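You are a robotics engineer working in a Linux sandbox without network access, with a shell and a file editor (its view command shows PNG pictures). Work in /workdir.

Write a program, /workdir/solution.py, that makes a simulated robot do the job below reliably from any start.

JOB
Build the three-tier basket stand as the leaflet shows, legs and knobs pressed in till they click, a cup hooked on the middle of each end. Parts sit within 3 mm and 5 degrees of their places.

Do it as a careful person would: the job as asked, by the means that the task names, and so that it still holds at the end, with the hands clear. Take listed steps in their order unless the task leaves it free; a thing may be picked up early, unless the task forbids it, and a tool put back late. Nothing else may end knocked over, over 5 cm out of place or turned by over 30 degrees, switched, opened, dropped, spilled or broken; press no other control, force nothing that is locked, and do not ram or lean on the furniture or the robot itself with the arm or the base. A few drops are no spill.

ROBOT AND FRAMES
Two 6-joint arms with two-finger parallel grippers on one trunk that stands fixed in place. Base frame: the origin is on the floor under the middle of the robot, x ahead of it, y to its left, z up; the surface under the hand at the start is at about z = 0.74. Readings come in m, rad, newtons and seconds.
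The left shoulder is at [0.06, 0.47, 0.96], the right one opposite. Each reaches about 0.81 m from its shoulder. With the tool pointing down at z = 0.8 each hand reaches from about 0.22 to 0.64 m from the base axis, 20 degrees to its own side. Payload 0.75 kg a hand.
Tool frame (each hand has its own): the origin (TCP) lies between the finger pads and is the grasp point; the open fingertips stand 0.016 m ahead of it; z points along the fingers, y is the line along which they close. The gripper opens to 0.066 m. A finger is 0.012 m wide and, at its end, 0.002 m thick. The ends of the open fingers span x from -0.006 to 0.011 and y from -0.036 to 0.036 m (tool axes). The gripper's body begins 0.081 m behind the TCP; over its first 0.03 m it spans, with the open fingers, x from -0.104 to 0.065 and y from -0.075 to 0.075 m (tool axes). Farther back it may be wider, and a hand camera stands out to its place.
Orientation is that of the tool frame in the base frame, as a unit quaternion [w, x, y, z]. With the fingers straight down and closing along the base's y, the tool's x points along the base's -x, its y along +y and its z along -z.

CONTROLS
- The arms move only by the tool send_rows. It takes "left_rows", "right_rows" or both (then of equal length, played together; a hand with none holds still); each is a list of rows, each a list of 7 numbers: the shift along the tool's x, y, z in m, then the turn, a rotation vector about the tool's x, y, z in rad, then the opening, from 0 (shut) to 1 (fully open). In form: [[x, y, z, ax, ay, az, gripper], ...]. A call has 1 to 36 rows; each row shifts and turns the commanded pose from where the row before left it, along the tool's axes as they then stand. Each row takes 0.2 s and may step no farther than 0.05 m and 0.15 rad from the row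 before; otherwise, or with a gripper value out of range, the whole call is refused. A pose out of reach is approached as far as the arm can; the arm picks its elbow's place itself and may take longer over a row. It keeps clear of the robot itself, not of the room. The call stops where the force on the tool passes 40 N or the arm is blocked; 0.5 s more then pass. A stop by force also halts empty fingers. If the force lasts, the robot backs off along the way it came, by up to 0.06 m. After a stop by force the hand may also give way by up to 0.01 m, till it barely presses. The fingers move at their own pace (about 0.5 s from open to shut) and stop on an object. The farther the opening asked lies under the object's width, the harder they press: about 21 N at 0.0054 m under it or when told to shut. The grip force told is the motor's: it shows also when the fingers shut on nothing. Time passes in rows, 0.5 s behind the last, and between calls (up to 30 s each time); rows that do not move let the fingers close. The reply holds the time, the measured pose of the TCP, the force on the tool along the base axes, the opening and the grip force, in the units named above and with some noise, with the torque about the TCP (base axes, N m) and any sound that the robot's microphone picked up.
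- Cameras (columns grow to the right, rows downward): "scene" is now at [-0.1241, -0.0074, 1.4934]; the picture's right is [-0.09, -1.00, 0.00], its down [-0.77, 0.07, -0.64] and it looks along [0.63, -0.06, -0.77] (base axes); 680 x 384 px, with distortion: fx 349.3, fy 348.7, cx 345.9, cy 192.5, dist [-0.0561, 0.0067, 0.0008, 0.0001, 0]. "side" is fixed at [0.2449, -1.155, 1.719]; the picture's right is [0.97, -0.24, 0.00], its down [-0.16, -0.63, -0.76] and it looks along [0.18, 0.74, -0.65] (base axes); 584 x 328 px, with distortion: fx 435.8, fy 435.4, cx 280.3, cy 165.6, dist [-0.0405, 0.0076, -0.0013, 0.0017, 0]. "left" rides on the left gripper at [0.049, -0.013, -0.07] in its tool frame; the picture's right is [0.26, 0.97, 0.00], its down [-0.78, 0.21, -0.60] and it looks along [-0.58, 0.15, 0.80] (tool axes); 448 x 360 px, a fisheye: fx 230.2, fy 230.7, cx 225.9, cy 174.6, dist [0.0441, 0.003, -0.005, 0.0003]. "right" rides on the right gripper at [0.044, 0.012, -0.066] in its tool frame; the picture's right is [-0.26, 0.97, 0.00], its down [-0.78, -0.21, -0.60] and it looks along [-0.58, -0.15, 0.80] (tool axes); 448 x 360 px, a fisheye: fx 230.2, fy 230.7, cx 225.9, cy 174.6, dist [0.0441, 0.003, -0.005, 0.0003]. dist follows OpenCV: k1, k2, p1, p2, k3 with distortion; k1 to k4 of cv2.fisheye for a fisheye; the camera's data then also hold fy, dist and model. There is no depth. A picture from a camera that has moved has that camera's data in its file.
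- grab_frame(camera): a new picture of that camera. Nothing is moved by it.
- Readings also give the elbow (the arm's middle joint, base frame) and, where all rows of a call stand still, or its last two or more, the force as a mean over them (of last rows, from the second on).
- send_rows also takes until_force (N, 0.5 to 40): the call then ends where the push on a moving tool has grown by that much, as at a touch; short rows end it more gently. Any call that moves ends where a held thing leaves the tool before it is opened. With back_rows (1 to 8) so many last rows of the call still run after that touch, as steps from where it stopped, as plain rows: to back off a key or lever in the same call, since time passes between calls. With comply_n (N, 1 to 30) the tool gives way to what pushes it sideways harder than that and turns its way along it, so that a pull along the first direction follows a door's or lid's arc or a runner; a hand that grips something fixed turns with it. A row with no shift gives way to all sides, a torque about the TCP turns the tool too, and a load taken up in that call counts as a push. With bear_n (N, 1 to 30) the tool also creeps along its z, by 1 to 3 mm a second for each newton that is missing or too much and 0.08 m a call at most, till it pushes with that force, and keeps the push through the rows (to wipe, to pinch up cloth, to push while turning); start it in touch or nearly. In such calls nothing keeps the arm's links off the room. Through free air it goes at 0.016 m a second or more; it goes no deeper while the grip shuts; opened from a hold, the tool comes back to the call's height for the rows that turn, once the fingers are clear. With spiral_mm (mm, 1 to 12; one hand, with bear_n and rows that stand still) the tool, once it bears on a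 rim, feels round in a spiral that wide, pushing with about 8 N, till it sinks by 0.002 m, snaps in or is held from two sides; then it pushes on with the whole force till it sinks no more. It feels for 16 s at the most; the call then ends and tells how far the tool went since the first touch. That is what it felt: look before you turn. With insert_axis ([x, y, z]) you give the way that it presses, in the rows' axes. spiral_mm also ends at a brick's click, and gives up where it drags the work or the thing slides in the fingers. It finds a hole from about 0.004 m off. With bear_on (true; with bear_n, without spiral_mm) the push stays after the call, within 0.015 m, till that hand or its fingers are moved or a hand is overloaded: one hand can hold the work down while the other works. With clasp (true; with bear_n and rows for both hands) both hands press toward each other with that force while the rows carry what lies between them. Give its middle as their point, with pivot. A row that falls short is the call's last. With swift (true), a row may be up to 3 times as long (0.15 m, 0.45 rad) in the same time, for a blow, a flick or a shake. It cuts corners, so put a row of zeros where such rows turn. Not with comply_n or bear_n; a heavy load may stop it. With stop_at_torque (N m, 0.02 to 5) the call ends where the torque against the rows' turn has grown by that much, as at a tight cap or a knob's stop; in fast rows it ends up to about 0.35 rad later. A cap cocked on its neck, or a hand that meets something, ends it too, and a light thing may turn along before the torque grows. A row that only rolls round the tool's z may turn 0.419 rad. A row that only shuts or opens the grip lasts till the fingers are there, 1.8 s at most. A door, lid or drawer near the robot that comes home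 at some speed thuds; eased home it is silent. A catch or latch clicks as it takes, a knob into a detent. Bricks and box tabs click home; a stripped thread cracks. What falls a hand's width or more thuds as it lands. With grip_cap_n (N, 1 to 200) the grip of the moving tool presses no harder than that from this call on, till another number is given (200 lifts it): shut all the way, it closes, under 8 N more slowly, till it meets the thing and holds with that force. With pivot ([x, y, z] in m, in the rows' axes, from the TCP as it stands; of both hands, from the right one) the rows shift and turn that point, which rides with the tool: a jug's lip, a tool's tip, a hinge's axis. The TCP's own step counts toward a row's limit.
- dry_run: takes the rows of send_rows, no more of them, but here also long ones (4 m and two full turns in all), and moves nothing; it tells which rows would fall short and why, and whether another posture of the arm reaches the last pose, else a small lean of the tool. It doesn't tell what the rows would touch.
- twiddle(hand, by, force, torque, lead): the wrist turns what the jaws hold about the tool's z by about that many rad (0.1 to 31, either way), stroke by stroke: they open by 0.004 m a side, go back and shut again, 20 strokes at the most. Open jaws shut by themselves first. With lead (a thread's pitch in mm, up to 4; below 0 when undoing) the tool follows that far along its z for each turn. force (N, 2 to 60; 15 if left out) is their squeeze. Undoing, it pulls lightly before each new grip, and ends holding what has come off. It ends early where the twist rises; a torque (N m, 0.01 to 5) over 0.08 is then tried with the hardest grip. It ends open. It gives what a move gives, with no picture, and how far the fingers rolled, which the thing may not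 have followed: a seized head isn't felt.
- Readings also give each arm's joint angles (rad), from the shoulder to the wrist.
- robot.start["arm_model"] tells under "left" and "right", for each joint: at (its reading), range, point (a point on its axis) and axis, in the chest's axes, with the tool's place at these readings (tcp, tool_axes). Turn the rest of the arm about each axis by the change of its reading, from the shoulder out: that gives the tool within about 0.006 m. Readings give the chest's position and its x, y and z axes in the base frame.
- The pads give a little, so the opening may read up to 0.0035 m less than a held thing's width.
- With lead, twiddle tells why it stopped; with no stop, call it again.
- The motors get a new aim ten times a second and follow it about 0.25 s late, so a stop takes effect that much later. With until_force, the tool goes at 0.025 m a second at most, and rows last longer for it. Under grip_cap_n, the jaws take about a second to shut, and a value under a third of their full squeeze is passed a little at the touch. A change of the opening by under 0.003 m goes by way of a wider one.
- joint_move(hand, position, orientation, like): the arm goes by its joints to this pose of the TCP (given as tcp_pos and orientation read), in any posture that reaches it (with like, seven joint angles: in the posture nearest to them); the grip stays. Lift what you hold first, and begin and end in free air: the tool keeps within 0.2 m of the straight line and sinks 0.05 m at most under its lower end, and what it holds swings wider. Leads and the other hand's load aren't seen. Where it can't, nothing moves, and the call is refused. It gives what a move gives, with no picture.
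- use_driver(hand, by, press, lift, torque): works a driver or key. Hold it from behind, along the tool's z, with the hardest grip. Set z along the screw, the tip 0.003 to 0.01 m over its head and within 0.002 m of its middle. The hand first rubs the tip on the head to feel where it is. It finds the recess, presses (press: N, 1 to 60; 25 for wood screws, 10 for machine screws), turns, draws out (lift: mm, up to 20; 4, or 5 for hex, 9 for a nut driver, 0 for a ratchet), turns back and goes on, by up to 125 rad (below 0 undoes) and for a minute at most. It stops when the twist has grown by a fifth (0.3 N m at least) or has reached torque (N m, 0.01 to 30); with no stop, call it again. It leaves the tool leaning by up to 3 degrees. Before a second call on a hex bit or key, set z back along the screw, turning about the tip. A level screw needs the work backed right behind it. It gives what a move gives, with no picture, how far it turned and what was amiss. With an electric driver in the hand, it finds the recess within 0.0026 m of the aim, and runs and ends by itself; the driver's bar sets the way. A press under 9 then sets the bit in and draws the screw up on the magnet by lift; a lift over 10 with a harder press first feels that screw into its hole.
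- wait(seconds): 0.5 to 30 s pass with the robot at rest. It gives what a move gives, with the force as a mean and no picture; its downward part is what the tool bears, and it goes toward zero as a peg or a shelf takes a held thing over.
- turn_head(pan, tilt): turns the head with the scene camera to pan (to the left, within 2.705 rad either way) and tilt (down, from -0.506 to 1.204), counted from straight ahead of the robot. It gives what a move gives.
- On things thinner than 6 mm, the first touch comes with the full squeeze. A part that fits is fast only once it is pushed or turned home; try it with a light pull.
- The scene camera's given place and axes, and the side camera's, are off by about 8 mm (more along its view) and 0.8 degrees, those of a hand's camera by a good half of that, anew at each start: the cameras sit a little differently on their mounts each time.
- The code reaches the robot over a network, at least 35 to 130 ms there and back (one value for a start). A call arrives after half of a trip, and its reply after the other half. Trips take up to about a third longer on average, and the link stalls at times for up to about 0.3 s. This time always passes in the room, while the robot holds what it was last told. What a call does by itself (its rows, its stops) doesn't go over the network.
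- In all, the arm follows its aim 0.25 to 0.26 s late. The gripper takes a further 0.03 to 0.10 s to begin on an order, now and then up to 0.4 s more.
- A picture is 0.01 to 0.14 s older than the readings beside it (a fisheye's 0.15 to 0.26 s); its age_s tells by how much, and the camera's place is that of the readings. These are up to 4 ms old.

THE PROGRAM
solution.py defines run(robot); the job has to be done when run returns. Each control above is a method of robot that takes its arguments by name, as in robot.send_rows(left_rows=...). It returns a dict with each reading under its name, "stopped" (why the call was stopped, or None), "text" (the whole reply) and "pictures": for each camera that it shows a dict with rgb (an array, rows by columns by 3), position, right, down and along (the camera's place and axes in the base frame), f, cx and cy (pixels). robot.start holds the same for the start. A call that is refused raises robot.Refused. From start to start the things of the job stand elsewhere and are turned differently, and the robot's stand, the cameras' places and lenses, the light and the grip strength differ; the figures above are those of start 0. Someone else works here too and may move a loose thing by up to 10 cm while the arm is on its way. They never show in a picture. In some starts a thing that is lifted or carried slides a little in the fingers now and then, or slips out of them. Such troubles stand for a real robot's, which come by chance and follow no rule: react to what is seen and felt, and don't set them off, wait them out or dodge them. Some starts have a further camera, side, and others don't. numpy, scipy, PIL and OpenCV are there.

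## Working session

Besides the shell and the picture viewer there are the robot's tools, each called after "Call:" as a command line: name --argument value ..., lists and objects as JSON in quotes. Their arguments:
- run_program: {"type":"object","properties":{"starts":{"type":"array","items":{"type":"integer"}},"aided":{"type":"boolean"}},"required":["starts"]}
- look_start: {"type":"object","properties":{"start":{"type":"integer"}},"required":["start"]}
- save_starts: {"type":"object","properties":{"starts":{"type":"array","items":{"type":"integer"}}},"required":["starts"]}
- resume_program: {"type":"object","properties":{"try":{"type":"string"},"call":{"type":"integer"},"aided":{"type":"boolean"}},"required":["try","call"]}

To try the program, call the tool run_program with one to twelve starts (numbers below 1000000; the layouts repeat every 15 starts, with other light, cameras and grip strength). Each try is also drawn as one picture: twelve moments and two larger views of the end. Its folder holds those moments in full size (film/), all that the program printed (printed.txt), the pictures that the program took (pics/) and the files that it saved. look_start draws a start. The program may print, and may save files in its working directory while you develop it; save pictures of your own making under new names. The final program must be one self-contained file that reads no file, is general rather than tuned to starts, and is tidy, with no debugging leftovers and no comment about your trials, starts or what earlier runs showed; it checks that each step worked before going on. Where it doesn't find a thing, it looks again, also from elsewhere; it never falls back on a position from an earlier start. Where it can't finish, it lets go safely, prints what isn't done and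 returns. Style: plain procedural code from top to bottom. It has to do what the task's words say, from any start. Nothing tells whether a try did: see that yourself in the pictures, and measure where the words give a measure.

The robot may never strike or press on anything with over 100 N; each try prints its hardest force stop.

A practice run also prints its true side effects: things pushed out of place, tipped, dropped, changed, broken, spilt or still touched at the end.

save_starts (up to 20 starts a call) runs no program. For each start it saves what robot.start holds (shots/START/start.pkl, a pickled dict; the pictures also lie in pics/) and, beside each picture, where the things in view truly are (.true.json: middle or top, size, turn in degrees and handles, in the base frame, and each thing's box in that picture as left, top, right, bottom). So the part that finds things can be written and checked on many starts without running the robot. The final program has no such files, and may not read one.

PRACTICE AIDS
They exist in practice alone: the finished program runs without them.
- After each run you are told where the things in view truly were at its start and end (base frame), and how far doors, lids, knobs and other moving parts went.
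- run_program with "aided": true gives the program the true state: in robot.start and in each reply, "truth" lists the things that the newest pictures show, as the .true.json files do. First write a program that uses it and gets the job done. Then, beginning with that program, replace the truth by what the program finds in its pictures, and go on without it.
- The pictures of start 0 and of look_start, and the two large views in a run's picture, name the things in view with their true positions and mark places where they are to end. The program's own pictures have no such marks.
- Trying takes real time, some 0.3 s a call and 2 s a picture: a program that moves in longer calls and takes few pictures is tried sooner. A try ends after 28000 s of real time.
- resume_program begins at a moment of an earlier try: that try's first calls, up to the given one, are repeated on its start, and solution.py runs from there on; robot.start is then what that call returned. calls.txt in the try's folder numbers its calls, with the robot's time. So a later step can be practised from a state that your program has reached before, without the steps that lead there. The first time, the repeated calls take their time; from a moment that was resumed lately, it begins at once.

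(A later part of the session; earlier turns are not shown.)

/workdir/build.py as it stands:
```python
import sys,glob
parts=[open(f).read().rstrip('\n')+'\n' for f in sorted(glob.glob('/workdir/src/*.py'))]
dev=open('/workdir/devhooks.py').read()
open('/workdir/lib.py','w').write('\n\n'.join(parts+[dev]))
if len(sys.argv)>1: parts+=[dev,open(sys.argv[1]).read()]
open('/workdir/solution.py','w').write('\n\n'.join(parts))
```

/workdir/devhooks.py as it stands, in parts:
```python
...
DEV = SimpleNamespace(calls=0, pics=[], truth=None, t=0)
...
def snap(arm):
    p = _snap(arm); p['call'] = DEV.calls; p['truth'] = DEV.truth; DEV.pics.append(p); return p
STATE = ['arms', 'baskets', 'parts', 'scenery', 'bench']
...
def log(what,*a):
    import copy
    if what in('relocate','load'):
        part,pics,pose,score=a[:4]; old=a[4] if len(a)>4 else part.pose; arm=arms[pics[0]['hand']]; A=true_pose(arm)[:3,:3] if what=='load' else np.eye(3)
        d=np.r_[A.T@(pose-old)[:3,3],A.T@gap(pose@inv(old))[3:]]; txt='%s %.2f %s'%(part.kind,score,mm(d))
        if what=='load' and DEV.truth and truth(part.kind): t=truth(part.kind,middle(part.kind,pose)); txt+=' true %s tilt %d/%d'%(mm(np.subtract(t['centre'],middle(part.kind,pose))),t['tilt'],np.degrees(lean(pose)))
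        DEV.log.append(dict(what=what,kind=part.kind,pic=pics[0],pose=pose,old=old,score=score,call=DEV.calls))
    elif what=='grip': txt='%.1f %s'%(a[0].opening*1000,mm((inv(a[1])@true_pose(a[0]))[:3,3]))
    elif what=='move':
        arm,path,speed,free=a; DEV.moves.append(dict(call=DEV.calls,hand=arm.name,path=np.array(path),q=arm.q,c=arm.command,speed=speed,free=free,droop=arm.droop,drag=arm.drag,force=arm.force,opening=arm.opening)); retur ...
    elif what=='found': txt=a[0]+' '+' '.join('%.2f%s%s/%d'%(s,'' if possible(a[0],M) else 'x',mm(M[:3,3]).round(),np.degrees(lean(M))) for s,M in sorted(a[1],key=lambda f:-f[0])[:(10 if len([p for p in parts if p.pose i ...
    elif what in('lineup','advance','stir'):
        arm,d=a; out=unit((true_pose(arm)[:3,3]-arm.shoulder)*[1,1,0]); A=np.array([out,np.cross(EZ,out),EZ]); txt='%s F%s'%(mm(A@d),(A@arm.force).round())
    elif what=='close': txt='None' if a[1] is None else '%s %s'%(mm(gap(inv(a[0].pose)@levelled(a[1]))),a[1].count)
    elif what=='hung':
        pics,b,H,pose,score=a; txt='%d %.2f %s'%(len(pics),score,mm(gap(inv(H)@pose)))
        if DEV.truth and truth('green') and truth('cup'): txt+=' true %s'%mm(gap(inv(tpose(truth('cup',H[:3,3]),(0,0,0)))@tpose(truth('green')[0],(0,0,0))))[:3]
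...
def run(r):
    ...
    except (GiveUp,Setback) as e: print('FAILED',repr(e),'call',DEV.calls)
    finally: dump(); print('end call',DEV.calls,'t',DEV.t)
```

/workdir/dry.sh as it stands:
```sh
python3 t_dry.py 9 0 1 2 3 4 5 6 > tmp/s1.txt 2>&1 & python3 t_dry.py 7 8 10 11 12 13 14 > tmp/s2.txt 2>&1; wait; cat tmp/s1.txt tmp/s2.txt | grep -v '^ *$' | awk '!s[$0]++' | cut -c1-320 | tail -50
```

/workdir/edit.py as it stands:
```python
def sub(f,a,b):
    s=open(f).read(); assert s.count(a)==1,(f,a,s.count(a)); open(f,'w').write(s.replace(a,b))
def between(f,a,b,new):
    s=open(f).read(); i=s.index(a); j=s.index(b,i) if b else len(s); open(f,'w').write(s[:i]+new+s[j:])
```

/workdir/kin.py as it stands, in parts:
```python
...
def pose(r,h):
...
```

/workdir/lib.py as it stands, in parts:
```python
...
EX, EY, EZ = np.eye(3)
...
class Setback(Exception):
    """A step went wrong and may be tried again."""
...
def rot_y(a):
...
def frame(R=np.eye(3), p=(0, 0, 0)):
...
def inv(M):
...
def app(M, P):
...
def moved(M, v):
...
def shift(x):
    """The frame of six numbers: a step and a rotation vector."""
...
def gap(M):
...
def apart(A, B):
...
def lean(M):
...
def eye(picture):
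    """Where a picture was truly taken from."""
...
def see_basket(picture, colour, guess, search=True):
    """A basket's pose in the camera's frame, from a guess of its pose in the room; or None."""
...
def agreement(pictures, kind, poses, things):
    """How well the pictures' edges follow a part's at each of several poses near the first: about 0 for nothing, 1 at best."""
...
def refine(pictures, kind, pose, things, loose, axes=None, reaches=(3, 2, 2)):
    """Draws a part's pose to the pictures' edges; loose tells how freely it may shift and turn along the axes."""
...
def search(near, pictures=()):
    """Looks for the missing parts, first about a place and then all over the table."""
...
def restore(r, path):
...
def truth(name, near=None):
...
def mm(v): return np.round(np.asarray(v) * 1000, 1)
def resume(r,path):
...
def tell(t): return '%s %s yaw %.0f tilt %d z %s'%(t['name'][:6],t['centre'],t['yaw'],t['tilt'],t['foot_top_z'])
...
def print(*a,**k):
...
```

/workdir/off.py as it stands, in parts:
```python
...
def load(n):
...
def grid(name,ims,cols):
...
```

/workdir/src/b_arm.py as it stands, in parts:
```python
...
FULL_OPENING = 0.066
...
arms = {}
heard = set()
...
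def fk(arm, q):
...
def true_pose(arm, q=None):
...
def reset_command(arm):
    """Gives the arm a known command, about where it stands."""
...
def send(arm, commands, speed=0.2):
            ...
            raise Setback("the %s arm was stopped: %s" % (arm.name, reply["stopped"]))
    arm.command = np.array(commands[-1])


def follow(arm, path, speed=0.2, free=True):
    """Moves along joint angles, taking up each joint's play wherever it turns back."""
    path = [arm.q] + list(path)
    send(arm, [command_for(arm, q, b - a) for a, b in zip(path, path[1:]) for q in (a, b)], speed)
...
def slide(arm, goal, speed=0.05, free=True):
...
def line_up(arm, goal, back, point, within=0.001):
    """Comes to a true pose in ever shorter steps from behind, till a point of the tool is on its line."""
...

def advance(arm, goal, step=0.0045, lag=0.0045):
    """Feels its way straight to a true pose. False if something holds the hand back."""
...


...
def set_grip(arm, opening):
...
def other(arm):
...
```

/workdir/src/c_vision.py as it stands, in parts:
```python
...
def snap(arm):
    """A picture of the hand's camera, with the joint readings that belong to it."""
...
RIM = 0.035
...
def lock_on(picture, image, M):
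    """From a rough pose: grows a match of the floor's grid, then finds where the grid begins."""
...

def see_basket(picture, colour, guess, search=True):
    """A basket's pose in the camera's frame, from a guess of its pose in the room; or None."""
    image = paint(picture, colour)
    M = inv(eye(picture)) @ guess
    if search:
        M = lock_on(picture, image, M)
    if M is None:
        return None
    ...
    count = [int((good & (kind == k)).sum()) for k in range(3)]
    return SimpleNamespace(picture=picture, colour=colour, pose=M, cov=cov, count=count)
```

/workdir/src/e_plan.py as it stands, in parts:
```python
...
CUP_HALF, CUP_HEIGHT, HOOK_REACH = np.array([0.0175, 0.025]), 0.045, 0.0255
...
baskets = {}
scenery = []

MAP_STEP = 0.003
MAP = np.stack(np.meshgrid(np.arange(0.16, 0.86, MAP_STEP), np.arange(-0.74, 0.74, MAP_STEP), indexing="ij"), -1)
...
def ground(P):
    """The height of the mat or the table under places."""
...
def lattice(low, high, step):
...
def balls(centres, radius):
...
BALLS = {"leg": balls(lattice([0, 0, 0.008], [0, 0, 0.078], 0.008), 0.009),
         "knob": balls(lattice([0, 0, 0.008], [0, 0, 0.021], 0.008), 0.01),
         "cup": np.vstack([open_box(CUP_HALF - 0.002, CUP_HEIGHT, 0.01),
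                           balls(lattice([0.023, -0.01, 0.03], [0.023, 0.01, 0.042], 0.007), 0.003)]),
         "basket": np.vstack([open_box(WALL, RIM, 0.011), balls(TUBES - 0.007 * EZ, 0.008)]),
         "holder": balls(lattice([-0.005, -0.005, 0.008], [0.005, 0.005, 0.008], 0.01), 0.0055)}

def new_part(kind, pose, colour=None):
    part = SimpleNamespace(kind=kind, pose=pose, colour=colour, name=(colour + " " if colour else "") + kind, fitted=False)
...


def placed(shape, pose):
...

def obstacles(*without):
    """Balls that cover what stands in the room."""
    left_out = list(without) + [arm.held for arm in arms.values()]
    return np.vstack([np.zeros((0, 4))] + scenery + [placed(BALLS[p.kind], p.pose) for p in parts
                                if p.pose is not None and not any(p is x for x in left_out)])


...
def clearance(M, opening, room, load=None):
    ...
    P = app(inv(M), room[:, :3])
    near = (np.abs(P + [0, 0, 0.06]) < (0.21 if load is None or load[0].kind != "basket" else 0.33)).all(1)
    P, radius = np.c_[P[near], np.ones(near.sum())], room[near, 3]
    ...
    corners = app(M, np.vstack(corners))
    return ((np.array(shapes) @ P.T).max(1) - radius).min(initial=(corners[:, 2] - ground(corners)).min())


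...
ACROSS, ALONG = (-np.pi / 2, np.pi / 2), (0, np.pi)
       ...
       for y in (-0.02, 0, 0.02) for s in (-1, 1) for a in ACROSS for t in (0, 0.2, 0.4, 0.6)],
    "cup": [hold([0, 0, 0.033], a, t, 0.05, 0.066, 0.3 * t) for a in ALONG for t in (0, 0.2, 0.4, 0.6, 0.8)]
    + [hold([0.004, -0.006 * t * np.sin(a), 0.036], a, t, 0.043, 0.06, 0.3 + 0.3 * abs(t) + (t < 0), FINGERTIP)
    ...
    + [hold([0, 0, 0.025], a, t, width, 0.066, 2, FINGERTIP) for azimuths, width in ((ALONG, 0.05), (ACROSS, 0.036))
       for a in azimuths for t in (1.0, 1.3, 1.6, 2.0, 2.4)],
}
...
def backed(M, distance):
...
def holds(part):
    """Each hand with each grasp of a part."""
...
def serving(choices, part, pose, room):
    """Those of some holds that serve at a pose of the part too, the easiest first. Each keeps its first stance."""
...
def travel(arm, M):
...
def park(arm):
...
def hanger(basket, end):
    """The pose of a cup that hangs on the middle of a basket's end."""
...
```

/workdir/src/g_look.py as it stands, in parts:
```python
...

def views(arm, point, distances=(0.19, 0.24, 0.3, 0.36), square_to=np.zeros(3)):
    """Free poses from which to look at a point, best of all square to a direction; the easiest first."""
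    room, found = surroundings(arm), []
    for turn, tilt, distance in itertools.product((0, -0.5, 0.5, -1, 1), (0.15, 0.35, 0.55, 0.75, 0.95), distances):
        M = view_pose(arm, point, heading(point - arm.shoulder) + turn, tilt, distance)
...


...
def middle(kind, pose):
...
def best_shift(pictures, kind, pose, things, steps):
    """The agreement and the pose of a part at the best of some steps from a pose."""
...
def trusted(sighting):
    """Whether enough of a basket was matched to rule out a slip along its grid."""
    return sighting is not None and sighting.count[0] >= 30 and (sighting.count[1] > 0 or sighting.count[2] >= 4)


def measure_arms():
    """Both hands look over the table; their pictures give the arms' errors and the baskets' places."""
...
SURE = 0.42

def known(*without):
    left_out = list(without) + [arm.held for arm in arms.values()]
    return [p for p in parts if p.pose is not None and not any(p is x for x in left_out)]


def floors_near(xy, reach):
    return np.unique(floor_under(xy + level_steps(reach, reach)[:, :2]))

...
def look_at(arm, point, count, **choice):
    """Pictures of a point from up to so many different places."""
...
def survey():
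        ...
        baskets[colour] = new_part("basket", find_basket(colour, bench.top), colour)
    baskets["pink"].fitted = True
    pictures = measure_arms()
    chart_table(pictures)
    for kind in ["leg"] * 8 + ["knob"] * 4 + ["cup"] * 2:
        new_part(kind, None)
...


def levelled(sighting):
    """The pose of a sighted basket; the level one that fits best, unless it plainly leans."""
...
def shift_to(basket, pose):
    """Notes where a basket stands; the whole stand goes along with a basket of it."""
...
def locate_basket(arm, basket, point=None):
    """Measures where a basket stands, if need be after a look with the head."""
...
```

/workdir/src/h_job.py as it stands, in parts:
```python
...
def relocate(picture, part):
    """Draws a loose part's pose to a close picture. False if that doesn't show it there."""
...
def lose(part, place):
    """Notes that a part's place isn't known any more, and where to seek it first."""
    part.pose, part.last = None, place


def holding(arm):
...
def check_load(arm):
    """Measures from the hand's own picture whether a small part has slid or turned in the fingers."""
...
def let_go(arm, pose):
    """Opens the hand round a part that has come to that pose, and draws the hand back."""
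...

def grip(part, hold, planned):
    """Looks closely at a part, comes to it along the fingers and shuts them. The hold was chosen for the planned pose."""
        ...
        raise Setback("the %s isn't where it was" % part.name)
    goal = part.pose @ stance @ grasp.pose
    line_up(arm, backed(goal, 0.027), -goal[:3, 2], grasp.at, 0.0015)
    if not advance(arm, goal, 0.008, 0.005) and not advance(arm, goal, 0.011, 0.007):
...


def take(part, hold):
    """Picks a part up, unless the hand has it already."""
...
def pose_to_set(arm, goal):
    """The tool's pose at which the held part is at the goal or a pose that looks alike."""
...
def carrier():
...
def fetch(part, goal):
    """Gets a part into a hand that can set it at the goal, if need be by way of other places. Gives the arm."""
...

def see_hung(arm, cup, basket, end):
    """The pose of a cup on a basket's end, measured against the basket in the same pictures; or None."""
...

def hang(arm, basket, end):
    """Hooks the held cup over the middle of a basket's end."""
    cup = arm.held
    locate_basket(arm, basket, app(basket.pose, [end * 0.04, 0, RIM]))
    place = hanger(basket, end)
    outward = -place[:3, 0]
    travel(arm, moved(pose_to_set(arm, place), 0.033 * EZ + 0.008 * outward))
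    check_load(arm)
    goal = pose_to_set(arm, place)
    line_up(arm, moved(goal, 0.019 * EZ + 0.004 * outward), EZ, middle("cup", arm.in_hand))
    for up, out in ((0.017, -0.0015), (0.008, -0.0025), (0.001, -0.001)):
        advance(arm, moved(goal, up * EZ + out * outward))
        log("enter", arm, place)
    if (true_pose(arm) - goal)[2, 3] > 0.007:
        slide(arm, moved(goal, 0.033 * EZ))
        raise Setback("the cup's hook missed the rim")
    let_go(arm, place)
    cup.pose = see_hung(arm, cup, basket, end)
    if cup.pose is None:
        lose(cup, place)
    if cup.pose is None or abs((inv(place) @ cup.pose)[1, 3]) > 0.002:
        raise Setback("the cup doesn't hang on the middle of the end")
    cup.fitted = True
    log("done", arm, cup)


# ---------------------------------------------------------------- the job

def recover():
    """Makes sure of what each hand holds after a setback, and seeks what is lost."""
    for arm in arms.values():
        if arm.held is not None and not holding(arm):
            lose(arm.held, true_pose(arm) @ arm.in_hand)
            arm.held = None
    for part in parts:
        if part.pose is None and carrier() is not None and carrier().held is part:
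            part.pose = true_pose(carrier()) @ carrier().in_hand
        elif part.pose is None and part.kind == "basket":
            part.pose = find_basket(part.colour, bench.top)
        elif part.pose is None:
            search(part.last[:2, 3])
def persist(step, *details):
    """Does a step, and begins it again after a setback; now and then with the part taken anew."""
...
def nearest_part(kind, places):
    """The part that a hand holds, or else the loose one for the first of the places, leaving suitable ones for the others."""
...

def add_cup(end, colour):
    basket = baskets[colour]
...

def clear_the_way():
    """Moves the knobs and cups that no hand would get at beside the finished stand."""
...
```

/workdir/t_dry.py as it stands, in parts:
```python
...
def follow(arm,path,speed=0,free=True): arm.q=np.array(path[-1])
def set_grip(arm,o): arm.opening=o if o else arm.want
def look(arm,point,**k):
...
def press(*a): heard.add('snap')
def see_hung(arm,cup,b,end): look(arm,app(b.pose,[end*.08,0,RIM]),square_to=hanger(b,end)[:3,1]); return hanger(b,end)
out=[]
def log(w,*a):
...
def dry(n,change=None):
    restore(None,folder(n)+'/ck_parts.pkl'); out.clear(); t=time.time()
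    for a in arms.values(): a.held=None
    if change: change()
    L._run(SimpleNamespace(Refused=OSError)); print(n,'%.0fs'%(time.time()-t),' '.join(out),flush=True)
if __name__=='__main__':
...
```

View /workdir/tmp/a.png

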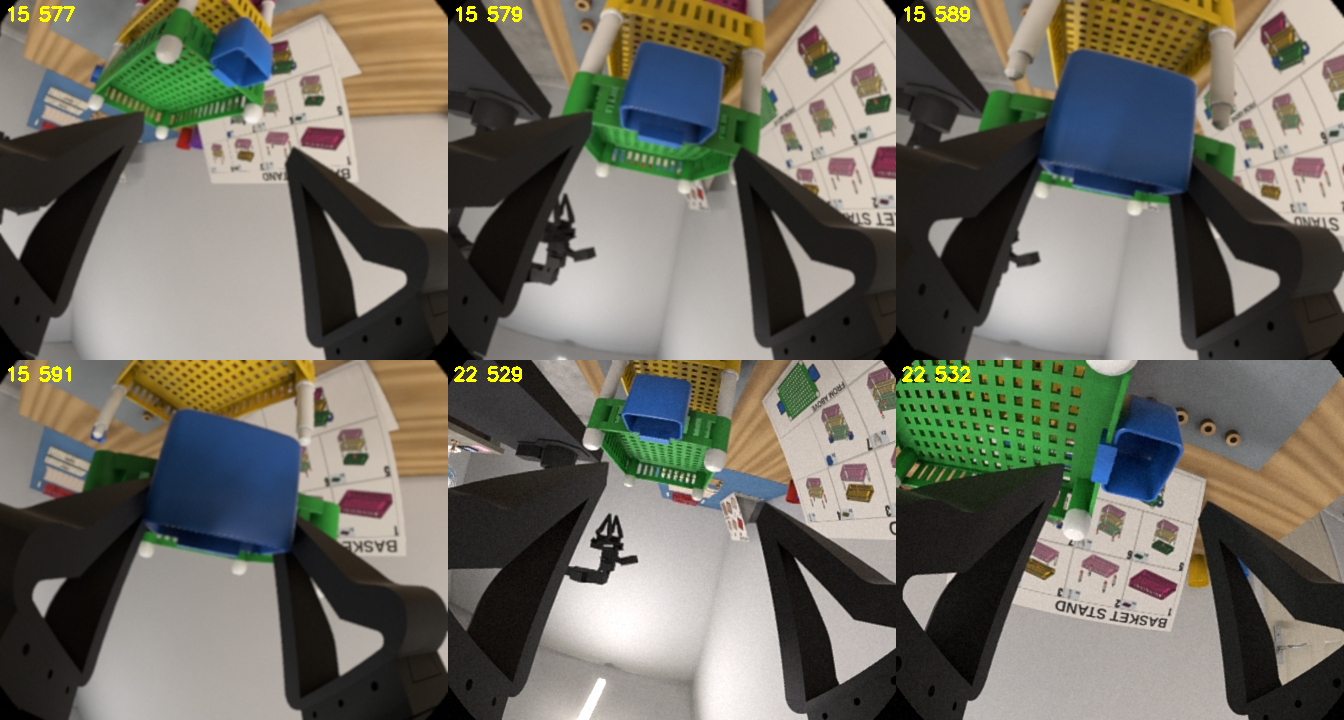

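```bash
cd /workdir
cp -r src old/v032; python3 - <<'E'
from edit import *
sub('src/b_arm.py','''    arm.command = np.array(commands[-1])

''','''    arm.command = np.array(commands[-1])
    if apart(fk(arm, arm.q), fk(arm, arm.command)) > 0.06 or np.abs(arm.q - arm.command).max() > 0.3:
        reset_command(arm)
        raise Setback("the %s arm has strayed from its way" % arm.name)

''')
sub('src/e_plan.py','''scenery = []
''','''scenery = []
DECK_FRONT, DECK_TOP = 0.18, 0.835
''')
sub('src/h_job.py','''def grip(part, hold, planned):''','''def grip(part, hold, planned, aside=np.zeros(3)):''')
sub('src/h_job.py','''    goal = part.pose @ stance @ grasp.pose
''','''    goal = moved(part.pose, aside) @ stance @ grasp.pose
''')
E
cat > exp15.py <<'E'
def test(r):
    import glob
    t=[t for t in r.start['truth'] if 'yellow' in t['name'] or 'green' in t['name']]
    s,c={565:(16,565),529:(22,529),564:(21,564),577:(15,577)}[min((565,529,564,577),key=lambda c:abs(float([l for l in open('/workdir/runs/032_start%d/calls.txt'%{565:16,529:22,564:21,577:15}[c]) if l.split()[0]==str(c)][0].split()[1])-r.start['t']))]
    r=resume(r,'032_start%d/ck_c%d.pkl'%(s,c))
    g=baskets['green']; cup=[p for p in parts if p.kind=='cup' and not p.fitted and p.pose[2,3]>.9][0]
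    end=min((-1,1),key=lambda e:apart(hanger(g,e),cup.pose)); place=hanger(g,end)
    for k in range(3):
        off=(inv(place)@cup.pose)[1,3]; want=(0,0.003,0)[k]
        hold=serving([h for h in holds(cup) if abs(h.grasp.pose[1,1])>.9],cup,cup.pose,obstacles(cup))[0]; arm=hold.arm
        park(other(arm)); set_grip(arm,hold.grasp.opening)
        grip(cup,hold,cup.pose,(want-off)*place[:3,1]); let_go(arm,cup.pose)
        cup.pose=see_hung(arm,cup,g,end)
        print(arm.name,'tilt %.1f'%(np.pi-lean(hold.grasp.pose)),'from %.1f want %.1f got'%(off*1000,want*1000),None if cup.pose is None else mm((inv(place)@cup.pose)[:3,3]),tell(truth('green')[0]),tell(truth('cup',place[:3,3])))
E
python3 build.py exp15.py
```

```text
(no output)
```

Call:
resume_program --try "032_start16" --call 565 --aided true

```text
start 16: the program ran to its end; ended at 1060 s after 57 calls; force stops 0; side effects: none; picture: runs/033_start16/film.png
truly, at the start (base frame, m): yellow tier basket middle [0.41, 0.145, 0.766], turned -90.0 degrees; green tier basket middle [0.392, -0.332, 0.766], turned 12.0 degrees; hook-on cup middle [0.557, -0.58, 0.762], turned -173.0 degrees; hook-on cup middle [0.548, 0.298, 0.767], turned -43.0 degrees; push-in leg middle [0.565, 0.035, 0.793], turned -90.0 degrees; push-in leg middle [0.565, 0.082, 0.793], turned -90.0 degrees; push-in leg middle [0.565, 0.129, 0.793], turned -90.0 degrees; push-in leg middle [0.565, 0.176, 0.793], turned -90.0 degrees; push-in leg middle [0.565, -0.255, 0.793], turned -90.0 degrees; push-in leg middle [0.565, -0.302, 0.793], turned -90.0 degrees; push-in leg middle [0.565, -0.349, 0.793], turned -90.0 degrees; push-in leg middle [0.565, -0.396, 0.793], turned -90.0 degrees; corner knob middle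 [0.35, -0.105, 0.764], turned 98.0 degrees; corner knob middle [0.303, 0.129, 0.755], turned 156.0 degrees; corner knob middle [0.294, -0.065, 0.755], turned 50.0 degrees; corner knob middle [0.378, -0.142, 0.764], turned 17.0 degrees
truly, at the end (base frame, m): yellow tier basket middle [0.503, -0.101, 0.862], turned -93.0 degrees; green tier basket middle [0.503, -0.101, 0.957], turned -93.0 degrees; hook-on cup middle [0.557, -0.58, 0.762], turned -173.0 degrees; hook-on cup middle [0.51, 0.013, 0.955], turned 87.0 degrees; push-in leg middle [0.568, -0.014, 0.815], turned -121.0 degrees; push-in leg middle [0.447, -0.008, 0.815], turned -83.0 degrees; push-in leg middle [0.447, -0.008, 0.91], turned -112.0 degrees; push-in leg middle [0.568, -0.014, 0.91], turned -53.0 degrees; push-in leg middle [0.438, -0.189, 0.815], turned -113.0 degrees; push-in leg middle [0.559, -0.195, 0.815], turned -153.0 degrees; push-in leg middle [0.559, -0.195, 0.91], turned 8.0 degrees; push-in leg middle [0.438, -0.189, 0.91], turned -32.0 degrees; corner knob middle [0.439, -0.189, 0.978], turned 135.0 degrees; corner knob middle [0.568, -0.014, 0.978], turned -95.0 degrees; corner knob middle [0.447, -0.008, 0.978], turned -12.0 degrees; corner knob middle [0.559, -0.195, 0.978], turned 34.0 degrees
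left tilt 0.8 from -5.0 want 0.0 got [1.  2.3 0.2] green  [0.504, -0.102, 0.957] yaw -93 tilt 0 z [0.939, 0.974] hook-o [0.512, 0.013, 0.955] yaw 87 tilt 1 z [0.932, 0.978]
left tilt 0.8 from 2.3 want 3.0 got [0.8 4.4 0.4] green  [0.503, -0.102, 0.957] yaw -93 tilt 0 z [0.939, 0.974] hook-o [0.513, 0.013, 0.955] yaw 87 tilt 1 z [0.932, 0.978]
left tilt 0.8 from 4.4 want 0.0 got [1.  1.4 0.2] green  [0.503, -0.101, 0.957] yaw -93 tilt 0 z [0.939, 0.974] hook-o [0.51, 0.013, 0.955] yaw 87 tilt 1 z [0.932, 0.978]
end call 57 t 1059.8
```

```bash
cd /workdir; grep -v CHECK runs/033_start16/dev.txt | cut -c1-110; grep -h " grip " runs/032_start*/dev.txt | python3 -c "
import sys,re,numpy as np
V=np.array([re.search(r'\[([^\]]*)\]$',l.strip())[1].split() for l in sys.stdin],float); print(len(V),V.mean(0),V.std(0),np.percentile(abs(V),[90,99],axis=0))"
```

```text
[3] relocate cup 0.78 [ 1.9 -1.5  0.2 -8.9 -2.6  3.1]
[4] lineup [0.  2.9 1.2] F[-4. -0. -1.]
[5] lineup [0.1 0.8 0.4] F[-4. -0. -1.]
[6] advance [-0.  -0.4  0.2] F[-6.  0.  0.]
[7] advance [-0.5  0.6 -0.6] F[-7. -2. -0.]
[8] advance [ 0.4 -0.3  0. ] F[-3. -1.  0.]
[9] advance [-1.2  0.9 -0.2] F[-6.  1. -1.]
[11] grip 48.7 [ 0.4  0.9 -0.1]
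[20] hung 2 0.80 [  1.    2.3   0.2   0.  -14.    0.2] true [-115.3    2.     7. ]
left tilt 0.8 from -5.0 want 0.0 got [1.  2.3 0.2] green  [0.504, -0.102, 0.957] yaw -93 tilt 0 z [0.939, 0.97
[22] relocate cup 0.78 [ 1.1 -1.6  0.5 -8.5 -1.4  1.4]
[23] lineup [0.3 0.9 1.3] F[-5. -0. -0.]
[24] lineup [-0.4  1.8  0.2] F[-3. -0. -0.]
[25] advance [ 0.1 -0.8 -0.1] F[-4.  0. -1.]
[26] advance [-0.7 -0.3 -0.1] F[-6.  0. -0.]
[27] advance [1.4 1.4 0.8] F[ 1. -0.  1.]
[28] advance [ 0.4 -1.1 -0.5] F[-7. -1. -0.]
[29] grip 48.7 [-0.6  0.5  1.2]
[38] hung 2 0.79 [  0.8   4.4   0.4  -0.2 -14.6   0.2] true [-115.4    4.     7. ]
left tilt 0.8 from 2.3 want 3.0 got [0.8 4.4 0.4] green  [0.503, -0.102, 0.957] yaw -93 tilt 0 z [0.939, 0.974
[40] relocate cup 0.77 [-0.  -1.9  0.6 -9.  -1.  -2.7]
[41] lineup [-0.2  1.5  1.5] F[ 0. -0.  1.]
[42] lineup [-1.6 -0.2 -0.8] F[-6. -1. -1.]
[43] lineup [-0.3  0.3 -0.4] F[-4. -1.  0.]
[44] advance [ 0.4  0.  -0.2] F[-6. -1. -0.]
[45] advance [-0.1 -1.1  0.3] F[-7. -0. -1.]
[46] advance [0.5 0.3 0.4] F[-6.  0. -0.]
[47] advance [1.3 0.2 0.4] F[-1. -0.  1.]
[48] grip 48.7 [-0.8  1.4  0.4]
[57] hung 2 0.79 [  1.    1.4   0.2   0.5 -13.    0.6] true [-114.2    1.     7. ]
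left tilt 0.8 from 4.4 want 0.0 got [1.  1.4 0.2] green  [0.503, -0.101, 0.957] yaw -93 tilt 0 z [0.939, 0.974
end call 57 t 1059.8
196 [-0.29285714  0.06989796  0.27959184] [0.75135931 0.64701985 0.85158426] [[1.3   1.1   1.1  ]
 [2.2   1.505 3.22 ]]
```

```bash
cd /workdir; cat > t8.py <<'E'
from off import *
import re
ims=[]
for s in (15,16,18,19,21,22,23,24,25):
    f='runs/032_start%d/'%s; P=pickle.load(open(f+'pics.pkl','rb')); txt=open(f+'dev.txt').read()
    for call,name in re.findall(r'\[(\d+)\] hung.*\n(?:Again.*\n)?CHECKPOINT (\w+)',txt):
        restore(None,f+'ck_%s.pkl'%name); g=baskets['green']; row=[]
        for p in P:
            if int(call)-5<=p['call']<=int(call):
                x=see_basket(p,'green',g.pose); E=eye(p)[:3,3]-g.pose[:3,3]
                row.append('%s%d h%.2f d%.2f '%(p['hand'][0],p['call'],E[2],np.hypot(*E[:2]))+('None' if x is None else '%s%s'%(x.count,mm(gap(inv(g.pose)@eye(p)@x.pose))[[0,1,2,5]])))
                if s==25 and int(call)>600 or s==18 and int(call)>600: ims.append(p['rgb'])
        print(s,' | '.join(row))
grid('tmp/a.png',ims,3)
E
python3 t8.py
```

```text
15 l573 h0.14 d0.24 [44, 0, 8][-2.2  0.1  2.7  3.6] | l575 h0.20 d0.33 None | l577 h0.17 d0.27 [38, 0, 5][-1.1 -0.3  1.6  3.3]
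16 l561 h0.14 d0.24 [57, 0, 5][ 0.1  0.3  0.4 -4.5] | l563 h0.20 d0.33 [18, 0, 4][ 1.7  1.4 -0.9  3.9] | l565 h0.24 d0.28 [95, 0, 9][ 1.7  1.6 -1.9 -4.4]
18 l568 h0.17 d0.21 [82, 0, 3][-0.5 -0.4  0.1  5.2] | l570 h0.25 d0.29 [80, 0, 4][-1.  -0.1 -0.   5.7] | l572 h0.12 d0.30 None
18 r606 h0.17 d0.21 [82, 0, 5][ 0.3 -0.5  1.2 -2.3] | r608 h0.12 d0.30 None | r610 h0.28 d0.25 [104, 0, 2][ 0.5 -0.3  1.5 -5.3]
19 r514 h0.21 d0.15 [107, 0, 8][ 1.7  0.2  0.1 -3. ] | r516 h0.21 d0.25 [92, 0, 8][-0.3  1.4  1.6 -1.3] | r518 h0.20 d0.33 [22, 0, 8][-3.2  2.   3.9 -0.8]
21 r523 h0.19 d0.18 [111, 0, 8][ 0.5 -0.3  0.1 -2.9] | r525 h0.17 d0.28 [52, 0, 7][-1.7 -0.3  0.9 -1.3] | r527 h0.28 d0.24 [112, 0, 4][-0.  -0.5  0.1 -3.4]
21 l560 h0.17 d0.21 [91, 0, 4][-0.8 -0.3 -0.3  1.5] | l562 h0.24 d0.29 [84, 0, 4][-0.1 -0.3 -0.4  0.6] | l564 h0.12 d0.30 None
22 l525 h0.17 d0.21 [81, 0, 5][ 0.2 -0.3  1.9 -0.9] | l527 h0.25 d0.29 [80, 0, 5][-0.7 -0.   2.  -1.5] | l529 h0.12 d0.30 None
23 l552 h0.14 d0.24 [49, 0, 7][-0.1  1.4  1.6 -7.3] | l554 h0.20 d0.33 None | l556 h0.17 d0.27 [57, 0, 4][ 2.3  1.5  0.2 -4.6]
23 r592 h0.21 d0.15 [113, 0, 4][-0.8 -0.4  0.5 -0.8] | r594 h0.20 d0.25 [69, 0, 5][ 1.2 -1.1  1.7 -0.1] | r596 h0.20 d0.33 [12, 0, 2][ 2.2 -1.4  2.5  5.2]
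24 r647 h0.17 d0.07 [60, 0, 17][1.1 0.2 0.1 5.7] | r649 h0.12 d0.14 [59, 0, 3][ 1.3 -0.1 -0.7  4.8] | r651 h0.24 d0.14 [94, 0, 13][ 1.5  0.9 -1.1  3.4]
24 r685 h0.17 d0.21 [82, 0, 3][0.5 0.2 1.  1. ] | r687 h0.13 d0.30 None | r689 h0.19 d0.09 [61, 0, 13][-1.7 -0.2  0.3  2. ]
25 r546 h0.19 d0.18 [101, 0, 8][ 0.3 -0.3  1.   0.9] | r548 h0.17 d0.28 [36, 0, 8][-2.   0.1  2.4  6.7] | r550 h0.15 d0.36 None
25 l601 h0.14 d0.24 [48, 0, 2][ 0.6 -0.3  1.7  1.5] | l603 h0.20 d0.33 [9, 0, 1][ 17.6 -12.6   4.7  53.2] | l605 h0.24 d0.28 [80, 0, 2][-1.1  0.1 -0.5  2.5]
```

View /workdir/tmp/a.png

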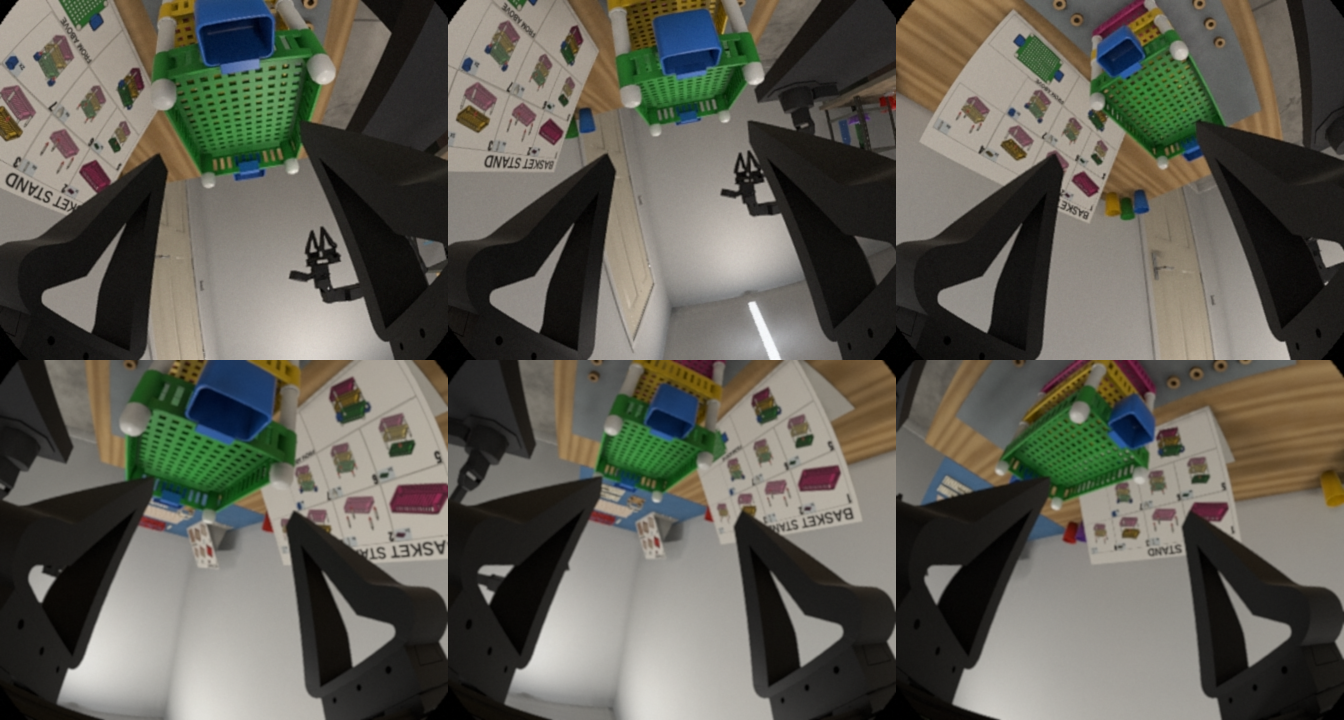

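```bash
cd /workdir; python3 - <<'E'
from edit import *
import re
# --- deck
sub('src/e_plan.py','''scenery = []
DECK_FRONT, DECK_TOP = 0.18, 0.835
''','''scenery = []
''')
sub('src/e_plan.py','''def new_part(kind''','''DECK_FRONT, DECK_TOP = 0.185, 0.84
ROBOT_BODY = np.vstack([balls(lattice([DECK_FRONT - 0.03, -0.55, DECK_TOP - 0.03], [DECK_FRONT - 0.03, 0.55, DECK_TOP - 0.03], 0.02), 0.03),
                        balls([[0.06, -0.47, 0.89], [0.06, 0.47, 0.89]], 0.13)])


def new_part(kind''')
sub('src/e_plan.py','''    return np.vstack([np.zeros((0, 4))] + scenery + [placed(BALLS[p.kind], p.pose) for p in parts
                                if p.pose is not None and not any(p is x for x in left_out)])''','''    return np.vstack([ROBOT_BODY] + scenery + [placed(BALLS[p.kind], p.pose) for p in known(*without)])''')
sub('src/e_plan.py','''    """Balls that cover what stands in the room."""
    left_out = list(without) + [arm.held for arm in arms.values()]
''','''    """Balls that cover what stands in the room."""
''')
sub('src/g_look.py','''def known(*without):
    left_out = list(without) + [arm.held for arm in arms.values()]
    return [p for p in parts if p.pose is not None and not any(p is x for x in left_out)]


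''','')
sub('src/e_plan.py','''def obstacles(*without):''','''def known(*without):
    """The parts that are in no hand and whose places are known."""
    left_out = list(without) + [arm.held for arm in arms.values()]
    return [p for p in parts if p.pose is not None and not any(p is x for x in left_out)]


def obstacles(*without):''')
sub('src/e_plan.py','''    return ((np.array(shapes) @ P.T).max(1) - radius).min(initial=(corners[:, 2] - ground(corners)).min())''',
'''    heights = corners[:, 2] - np.where(corners[:, 0] < DECK_FRONT, DECK_TOP, ground(corners))
    return ((np.array(shapes) @ P.T).max(1) - radius).min(initial=heights.min())''')
sub('src/e_plan.py','''    near = (np.abs(P + [0, 0, 0.06]) < (0.21 if load is None or load[0].kind != "basket" else 0.33)).all(1)''',
'''    near = np.abs(P + [0, 0, 0.06]).max(1) - room[:, 3] < (0.21 if load is None or load[0].kind != "basket" else 0.33)''')
sub('src/e_plan.py','''[hold([0, 0, 0.033], a, t, 0.05, 0.066, 0.3 * t) for a in ALONG for t in (0, 0.2, 0.4, 0.6, 0.8)]''',
'''[hold([-0.004 * t * np.cos(a), 0, 0.033], a, t, 0.05, 0.066, 0.3 * t) for a in ALONG for t in (0, 0.2, 0.4, 0.6, 0.8, 0.95, 1.1)]''')
sub('src/e_plan.py','''for t in (1.0, 1.3, 1.6, 2.0, 2.4)]''','''for t in (1.0, 1.3, 1.45, 1.6, 2.0, 2.4)]''')
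# --- trust
sub('src/c_vision.py','''    return SimpleNamespace(picture=picture, colour=colour, pose=M, cov=cov, count=count)''',
'''    return SimpleNamespace(picture=picture, colour=colour, pose=M, cov=cov, count=count, surprise=apart(eye(picture) @ M, guess))''')
sub('src/c_vision.py','''def see_basket(picture, colour, guess, search=True):''','''def see_basket(picture, colour, guess):''')
sub('src/c_vision.py','''    M = inv(eye(picture)) @ guess
    if search:
        M = lock_on(picture, image, M)
''','''    M = lock_on(picture, image, inv(eye(picture)) @ guess)
''')
sub('src/g_look.py','''    return sighting is not None and sighting.count[0] >= 30 and (sighting.count[1] > 0 or sighting.count[2] >= 4)''',
'''    if sighting is None or sighting.count[0] < 30:
        return False
    return sighting.count[1] > 0 or sighting.count[2] >= 4 or (baskets[sighting.colour].fitted and sighting.surprise < 0.005)''')
sub('src/g_look.py','''    baskets["pink"].fitted = True
    pictures = measure_arms()
''','''    pictures = measure_arms()
    baskets["pink"].fitted = True
''')
# --- trim
sub('src/b_arm.py','''def advance(arm''','''def trim(arm, goal, along):
    """Takes out the tool's error along one direction."""
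    for _ in range(3):
        off = (goal - true_pose(arm))[:3, 3] @ along
        log("lineup", arm, -off * along)
        if abs(off) < 0.0006:
            break
        slide(arm, moved(true_pose(arm), off * along), free=False)


def advance(arm''')
# --- grip
between('src/h_job.py','def grip(part','def take(','''def come_to(arm, goal, grasp):
    """Brings the open fingers along their own line to a true pose."""
    line_up(arm, backed(goal, 0.027), -goal[:3, 2], grasp.at, 0.0015)
    if not advance(arm, goal, 0.008, 0.005) and not advance(arm, goal, 0.011, 0.007):
        slide(arm, backed(goal, 0.05))
        raise Setback("something is in the way of the %s hand" % arm.name)
    for _ in range(2):
        if apart(true_pose(arm), goal) > 0.0015:
            slide(arm, goal)


def grip(part, hold, planned):
    """Looks closely at a part, comes to it and shuts the fingers. The hold was chosen for the planned pose."""
    arm, grasp, stance = hold.arm, hold.grasp, inv(planned) @ hold.stance
    if apart(part.pose, planned) < 0.012:
        travel(arm, backed(part.pose @ stance @ grasp.pose, 0.05))
        if not relocate(snap(arm), part):
            lose(part, planned)
    if part.pose is None or apart(part.pose, planned) >= 0.012:
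        raise Setback("the %s isn't where it was" % part.name)
    goal = part.pose @ stance @ grasp.pose
    come_to(arm, goal, grasp)
    arm.in_hand = arm.gripped = shift(gap(inv(true_pose(arm)) @ goal) * [1, 0, 1, 0, 1, 0]) @ inv(grasp.pose)
    set_grip(arm, 0)
    arm.held, arm.grasp, arm.taken_from = part, grasp, part.pose
    heard.clear()
    log("grip", arm, goal)
    if not holding(arm):
        let_go(arm, part.pose)
        raise Setback("the fingers missed the %s" % part.name)


''')
sub('src/h_job.py','''    part.pose, part.last = None, place''','''    part.pose, part.last, part.fitted = None, place, False''')
between('src/h_job.py','def see_hung(','# ---------------------------------------------------------------- the job','''def hang(arm, basket, end):
    """Hooks the held cup over a basket's end: brings its side against the wall, and lowers it along that."""
    cup, place = arm.held, hanger(basket, end)
    outward, hook = -place[:3, 0], frame(p=[CUP_HALF[0], 0, CUP_HEIGHT])
    tipped = place @ hook @ frame(rot_y(0.025)) @ inv(hook)
    travel(arm, moved(pose_to_set(arm, tipped), 0.028 * EZ + 0.006 * outward))
    check_load(arm)
    goal = pose_to_set(arm, tipped)
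    line_up(arm, moved(goal, 0.021 * EZ + 0.004 * outward), EZ, middle("cup", arm.in_hand))
    for push in (0.002, 0.0045, 0.007):
        advance(arm, moved(goal, 0.02 * EZ - push * outward))
        log("enter", arm, place)
        for _ in range(2):
            if (true_pose(arm) - goal)[2, 3] > 0.0095:
                advance(arm, moved(goal, 0.006 * EZ - push * outward))
                log("enter", arm, place)
        if (true_pose(arm) - goal)[2, 3] < 0.0095:
            break
        slide(arm, moved(true_pose(arm), 0.007 * EZ))
    else:
        slide(arm, moved(goal, 0.028 * EZ))
        raise Setback("the cup's hook missed the rim")
    trim(arm, goal, place[:3, 1])
    advance(arm, moved(true_pose(arm), (goal - true_pose(arm))[2, 3] * EZ))
    log("enter", arm, place)
    cup.fitted = True
    let_go(arm, place)


def see_hung(cup, basket, end):
    """How far a cup hangs beside the middle of a basket's end, measured against the basket in the same pictures."""
    point, sightings = app(basket.pose, [end * 0.08, 0, RIM]), []
    for arm in sorted(arms.values(), key=lambda a: np.linalg.norm(true_pose(a)[:3, 3] - point)):
        park(other(arm))
        set_grip(arm, FULL_OPENING)
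        for picture in look_at(arm, point, 4, square_to=0.5 * basket.pose[:3, 1], steepest=0.75):
            sightings += filter(trusted, [see_basket(picture, basket.colour, basket.pose)])
            if len(sightings) == 2:
                break
        if sightings:
            break
    else:
        raise Setback("the %s can't be made out" % basket.name)
    shift_to(basket, levelled(max(sightings, key=lambda s: s.count[0])))
    pictures = [dict(s.picture, eye=basket.pose @ inv(s.pose)) for s in sightings]
    place, things = hanger(basket, end), known(cup)
    pose = best_shift(pictures, "cup", place, things, np.outer(np.arange(-20, 21) * 0.001, place[:3, 1]))[1]
    pose = refine(pictures, "cup", pose, things, [0.0005, 0.003, 0.001, 0.002, 0.005, 0.002], place @ frame(p=[HOOK_REACH, 0, CUP_HEIGHT]))
    score = agreement(pictures, "cup", [pose], things)[0]
    log("hung", pictures, basket, place, pose, score)
    if score < SURE:
        lose(cup, place)
        raise Setback("the cup doesn't hang on the basket")
    cup.pose = pose
    return (inv(place) @ pose)[1, 3]


def centre_cup(cup, basket, end):
    """Slides a hung cup along the rim by shutting the fingers on it. Lifted, it would take the basket along."""
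    aim = 0.0
    for attempt in range(5):
        off = see_hung(cup, basket, end)
        if abs(off) < 0.0014 + 0.0003 * attempt:
            return
        aim = np.clip(aim - 0.8 * off * (attempt > 0), off - 0.005, off + 0.005)
        place = hanger(basket, end) @ frame(p=aim * EY)
        choices = serving([h for h in holds(cup) if abs(h.grasp.pose[1, 1]) > 0.9], cup, place, obstacles(cup))
        if not choices:
            break
        arm, grasp = choices[0].arm, choices[0].grasp
        goal = place @ grasp.pose
        park(other(arm))
        set_grip(arm, grasp.opening)
        travel(arm, backed(goal, 0.05))
        come_to(arm, goal, grasp)
        trim(arm, goal, place[:3, 1])
        set_grip(arm, 0)
        set_grip(arm, grasp.opening)
        slide(arm, backed(true_pose(arm), 0.05), 0.08)
    print("The cup hangs about %.0f mm beside the middle." % (1000 * abs(off)))


''')
between('src/h_job.py','def add_cup(','def clear_the_way','''def hook_on(basket, end):
    cups = [p for p in parts if p.kind == "cup"]
    if not any(p.fitted and apart(p.pose, hanger(basket, end)) < 0.03 for p in cups):
        ends = [end] + [-end] * (sum(not p.fitted for p in cups) - 1)
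        cup, arm = nearest_part("cup", [hanger(basket, e) for e in ends]), carrier()
        settings = serving(holds(cup), cup, hanger(basket, end), obstacles(cup))
        looker = other(arm) if arm is not None else settings[0].arm if settings else arms["right"]
        park(other(looker))
        set_grip(looker, FULL_OPENING)
        locate_basket(looker, basket, app(basket.pose, [end * 0.04, 0, RIM]))
        hang(fetch(cup, hanger(basket, end)), basket, end)
    cup = min(cups, key=lambda p: apart(p.pose, hanger(basket, end)))
    centre_cup(cup, basket, end)
    log("done", None, cup)


def add_cup(end, colour):
    persist(hook_on, baskets[colour], end)


''')
sub('src/g_look.py','''square_to=np.zeros(3)):''','''square_to=np.zeros(3), flattest=0.95):''')
sub('src/g_look.py','''(0.15, 0.35, 0.55, 0.75, 0.95), distances''','''np.arange(0.15, flattest + 0.01, 0.2), distances''')
sub('src/h_job.py','steepest=0.75','flattest=0.75')
sub('src/h_job.py','''        cup, arm = nearest_part''','''        cup, arm = nearest_part''')
# dev hooks
sub('devhooks.py',"DEV.pics.append(p); return p","DEV.pics.append(dict(p)); return p")
sub('devhooks.py',"DEV.log.append(dict(what=what,kind=part.kind,pic=pics[0],","DEV.log.append(dict(what=what,kind=part.kind,pic={k:v for k,v in pics[0].items() if k not in('tensor','grain')},")
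sub('devhooks.py',"print('end call',DEV.calls,'t',DEV.t)","print('end call',DEV.calls,'t',DEV.t,'cpu %.0f'%time.process_time(),'MB',__import__('resource').getrusage(0).ru_maxrss//1024)")
sub('t_dry.py',"def see_hung(arm,cup,b,end): look(arm,app(b.pose,[end*.08,0,RIM]),square_to=hanger(b,end)[:3,1]); return hanger(b,end)",
"""flip=[0]
def see_hung(cup,b,end):
    point=app(b.pose,[end*.08,0,RIM]); arm=min(arms.values(),key=lambda a:np.linalg.norm(true_pose(a)[:3,3]-point))
    look(arm,point,square_to=.5*b.pose[:3,1],flattest=.75); flip[0]^=1; return .003*flip[0]""")
sub('t_dry.py',"arm.opening=o if o else arm.want","arm.opening=o if o else getattr(arm,'want',0)")
sub('t_dry.py',"    for a in arms.values(): a.held=None\n","    for a in arms.values(): a.held=None\n    baskets['pink'].fitted=True\n")
E
python3 build.py full.py; time bash dry.sh
```

```text
Traceback (most recent call last):
  File "/workdir/t_dry.py", line 35, in <module>
    for n in map(int,sys.argv[1:]): dry(n)
                                    ~~~^^^
  File "/workdir/t_dry.py", line 33, in dry
    L._run(SimpleNamespace(Refused=OSError)); print(n,'%.0fs'%(time.time()-t),' '.join(out),flush=True)
    ~~~~~~^^^^^^^^^^^^^^^^^^^^^^^^^^^^^^^^^^
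  File "/workdir/lib.py", line 2042, in run
    step(*details)
    ~~~~^^^^^^^^^^
  File "/workdir/lib.py", line 1997, in add_cup
    persist(hook_on, baskets[colour], end)
    ~~~~~~~^^^^^^^^^^^^^^^^^^^^^^^^^^^^^^^
  File "/workdir/lib.py", line 1941, in persist
    recover()
    ~~~~~~~^^
  File "/workdir/lib.py", line 1928, in recover
    search(part.last[:2, 3])
    ~~~~~~^^^^^^^^^^^^^^^^^^
  File "/workdir/lib.py", line 1471, in search
    find_parts(pictures, True)
    ~~~~~~~~~~^^^^^^^^^^^^^^^^
  File "/workdir/lib.py", line 1411, in find_parts
    found = [f for xy in likely_spots(pictures, look, height, size, screens)[:count] for f in standing_at(pictures, kind, xy)]
                         ~~~~~~~~~~~~^^^^^^^^^^^^^^^^^^^^^^^^^^^^^^^^^^^^^^^
  File "/workdir/lib.py", line 1215, in likely_spots
    for rgb, seen in overhead(pictures, np.maximum(floor_under(MAP), bench.top) + height, things):
                     ~~~~~~~~^^^^^^^^^^^^^^^^^^^^^^^^^^^^^^^^^^^^^^^^^^^^^^^^^^^^^^^^^^^^^^^^^^^^
  File "/workdir/lib.py", line 1149, in overhead
    seen = np.linalg.norm(P - eye(picture)[:3, 3], axis=1) < 0.45
                              ~~~^^^^^^^^^
  File "/workdir/lib.py", line 459, in eye
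    if "eye" in picture:
       ^^^^^^^^^^^^^^^^
TypeError: argument of type 'NoneType' is not iterable
real	0m52.142s
user	1m25.272s
sys	0m0.120s
```

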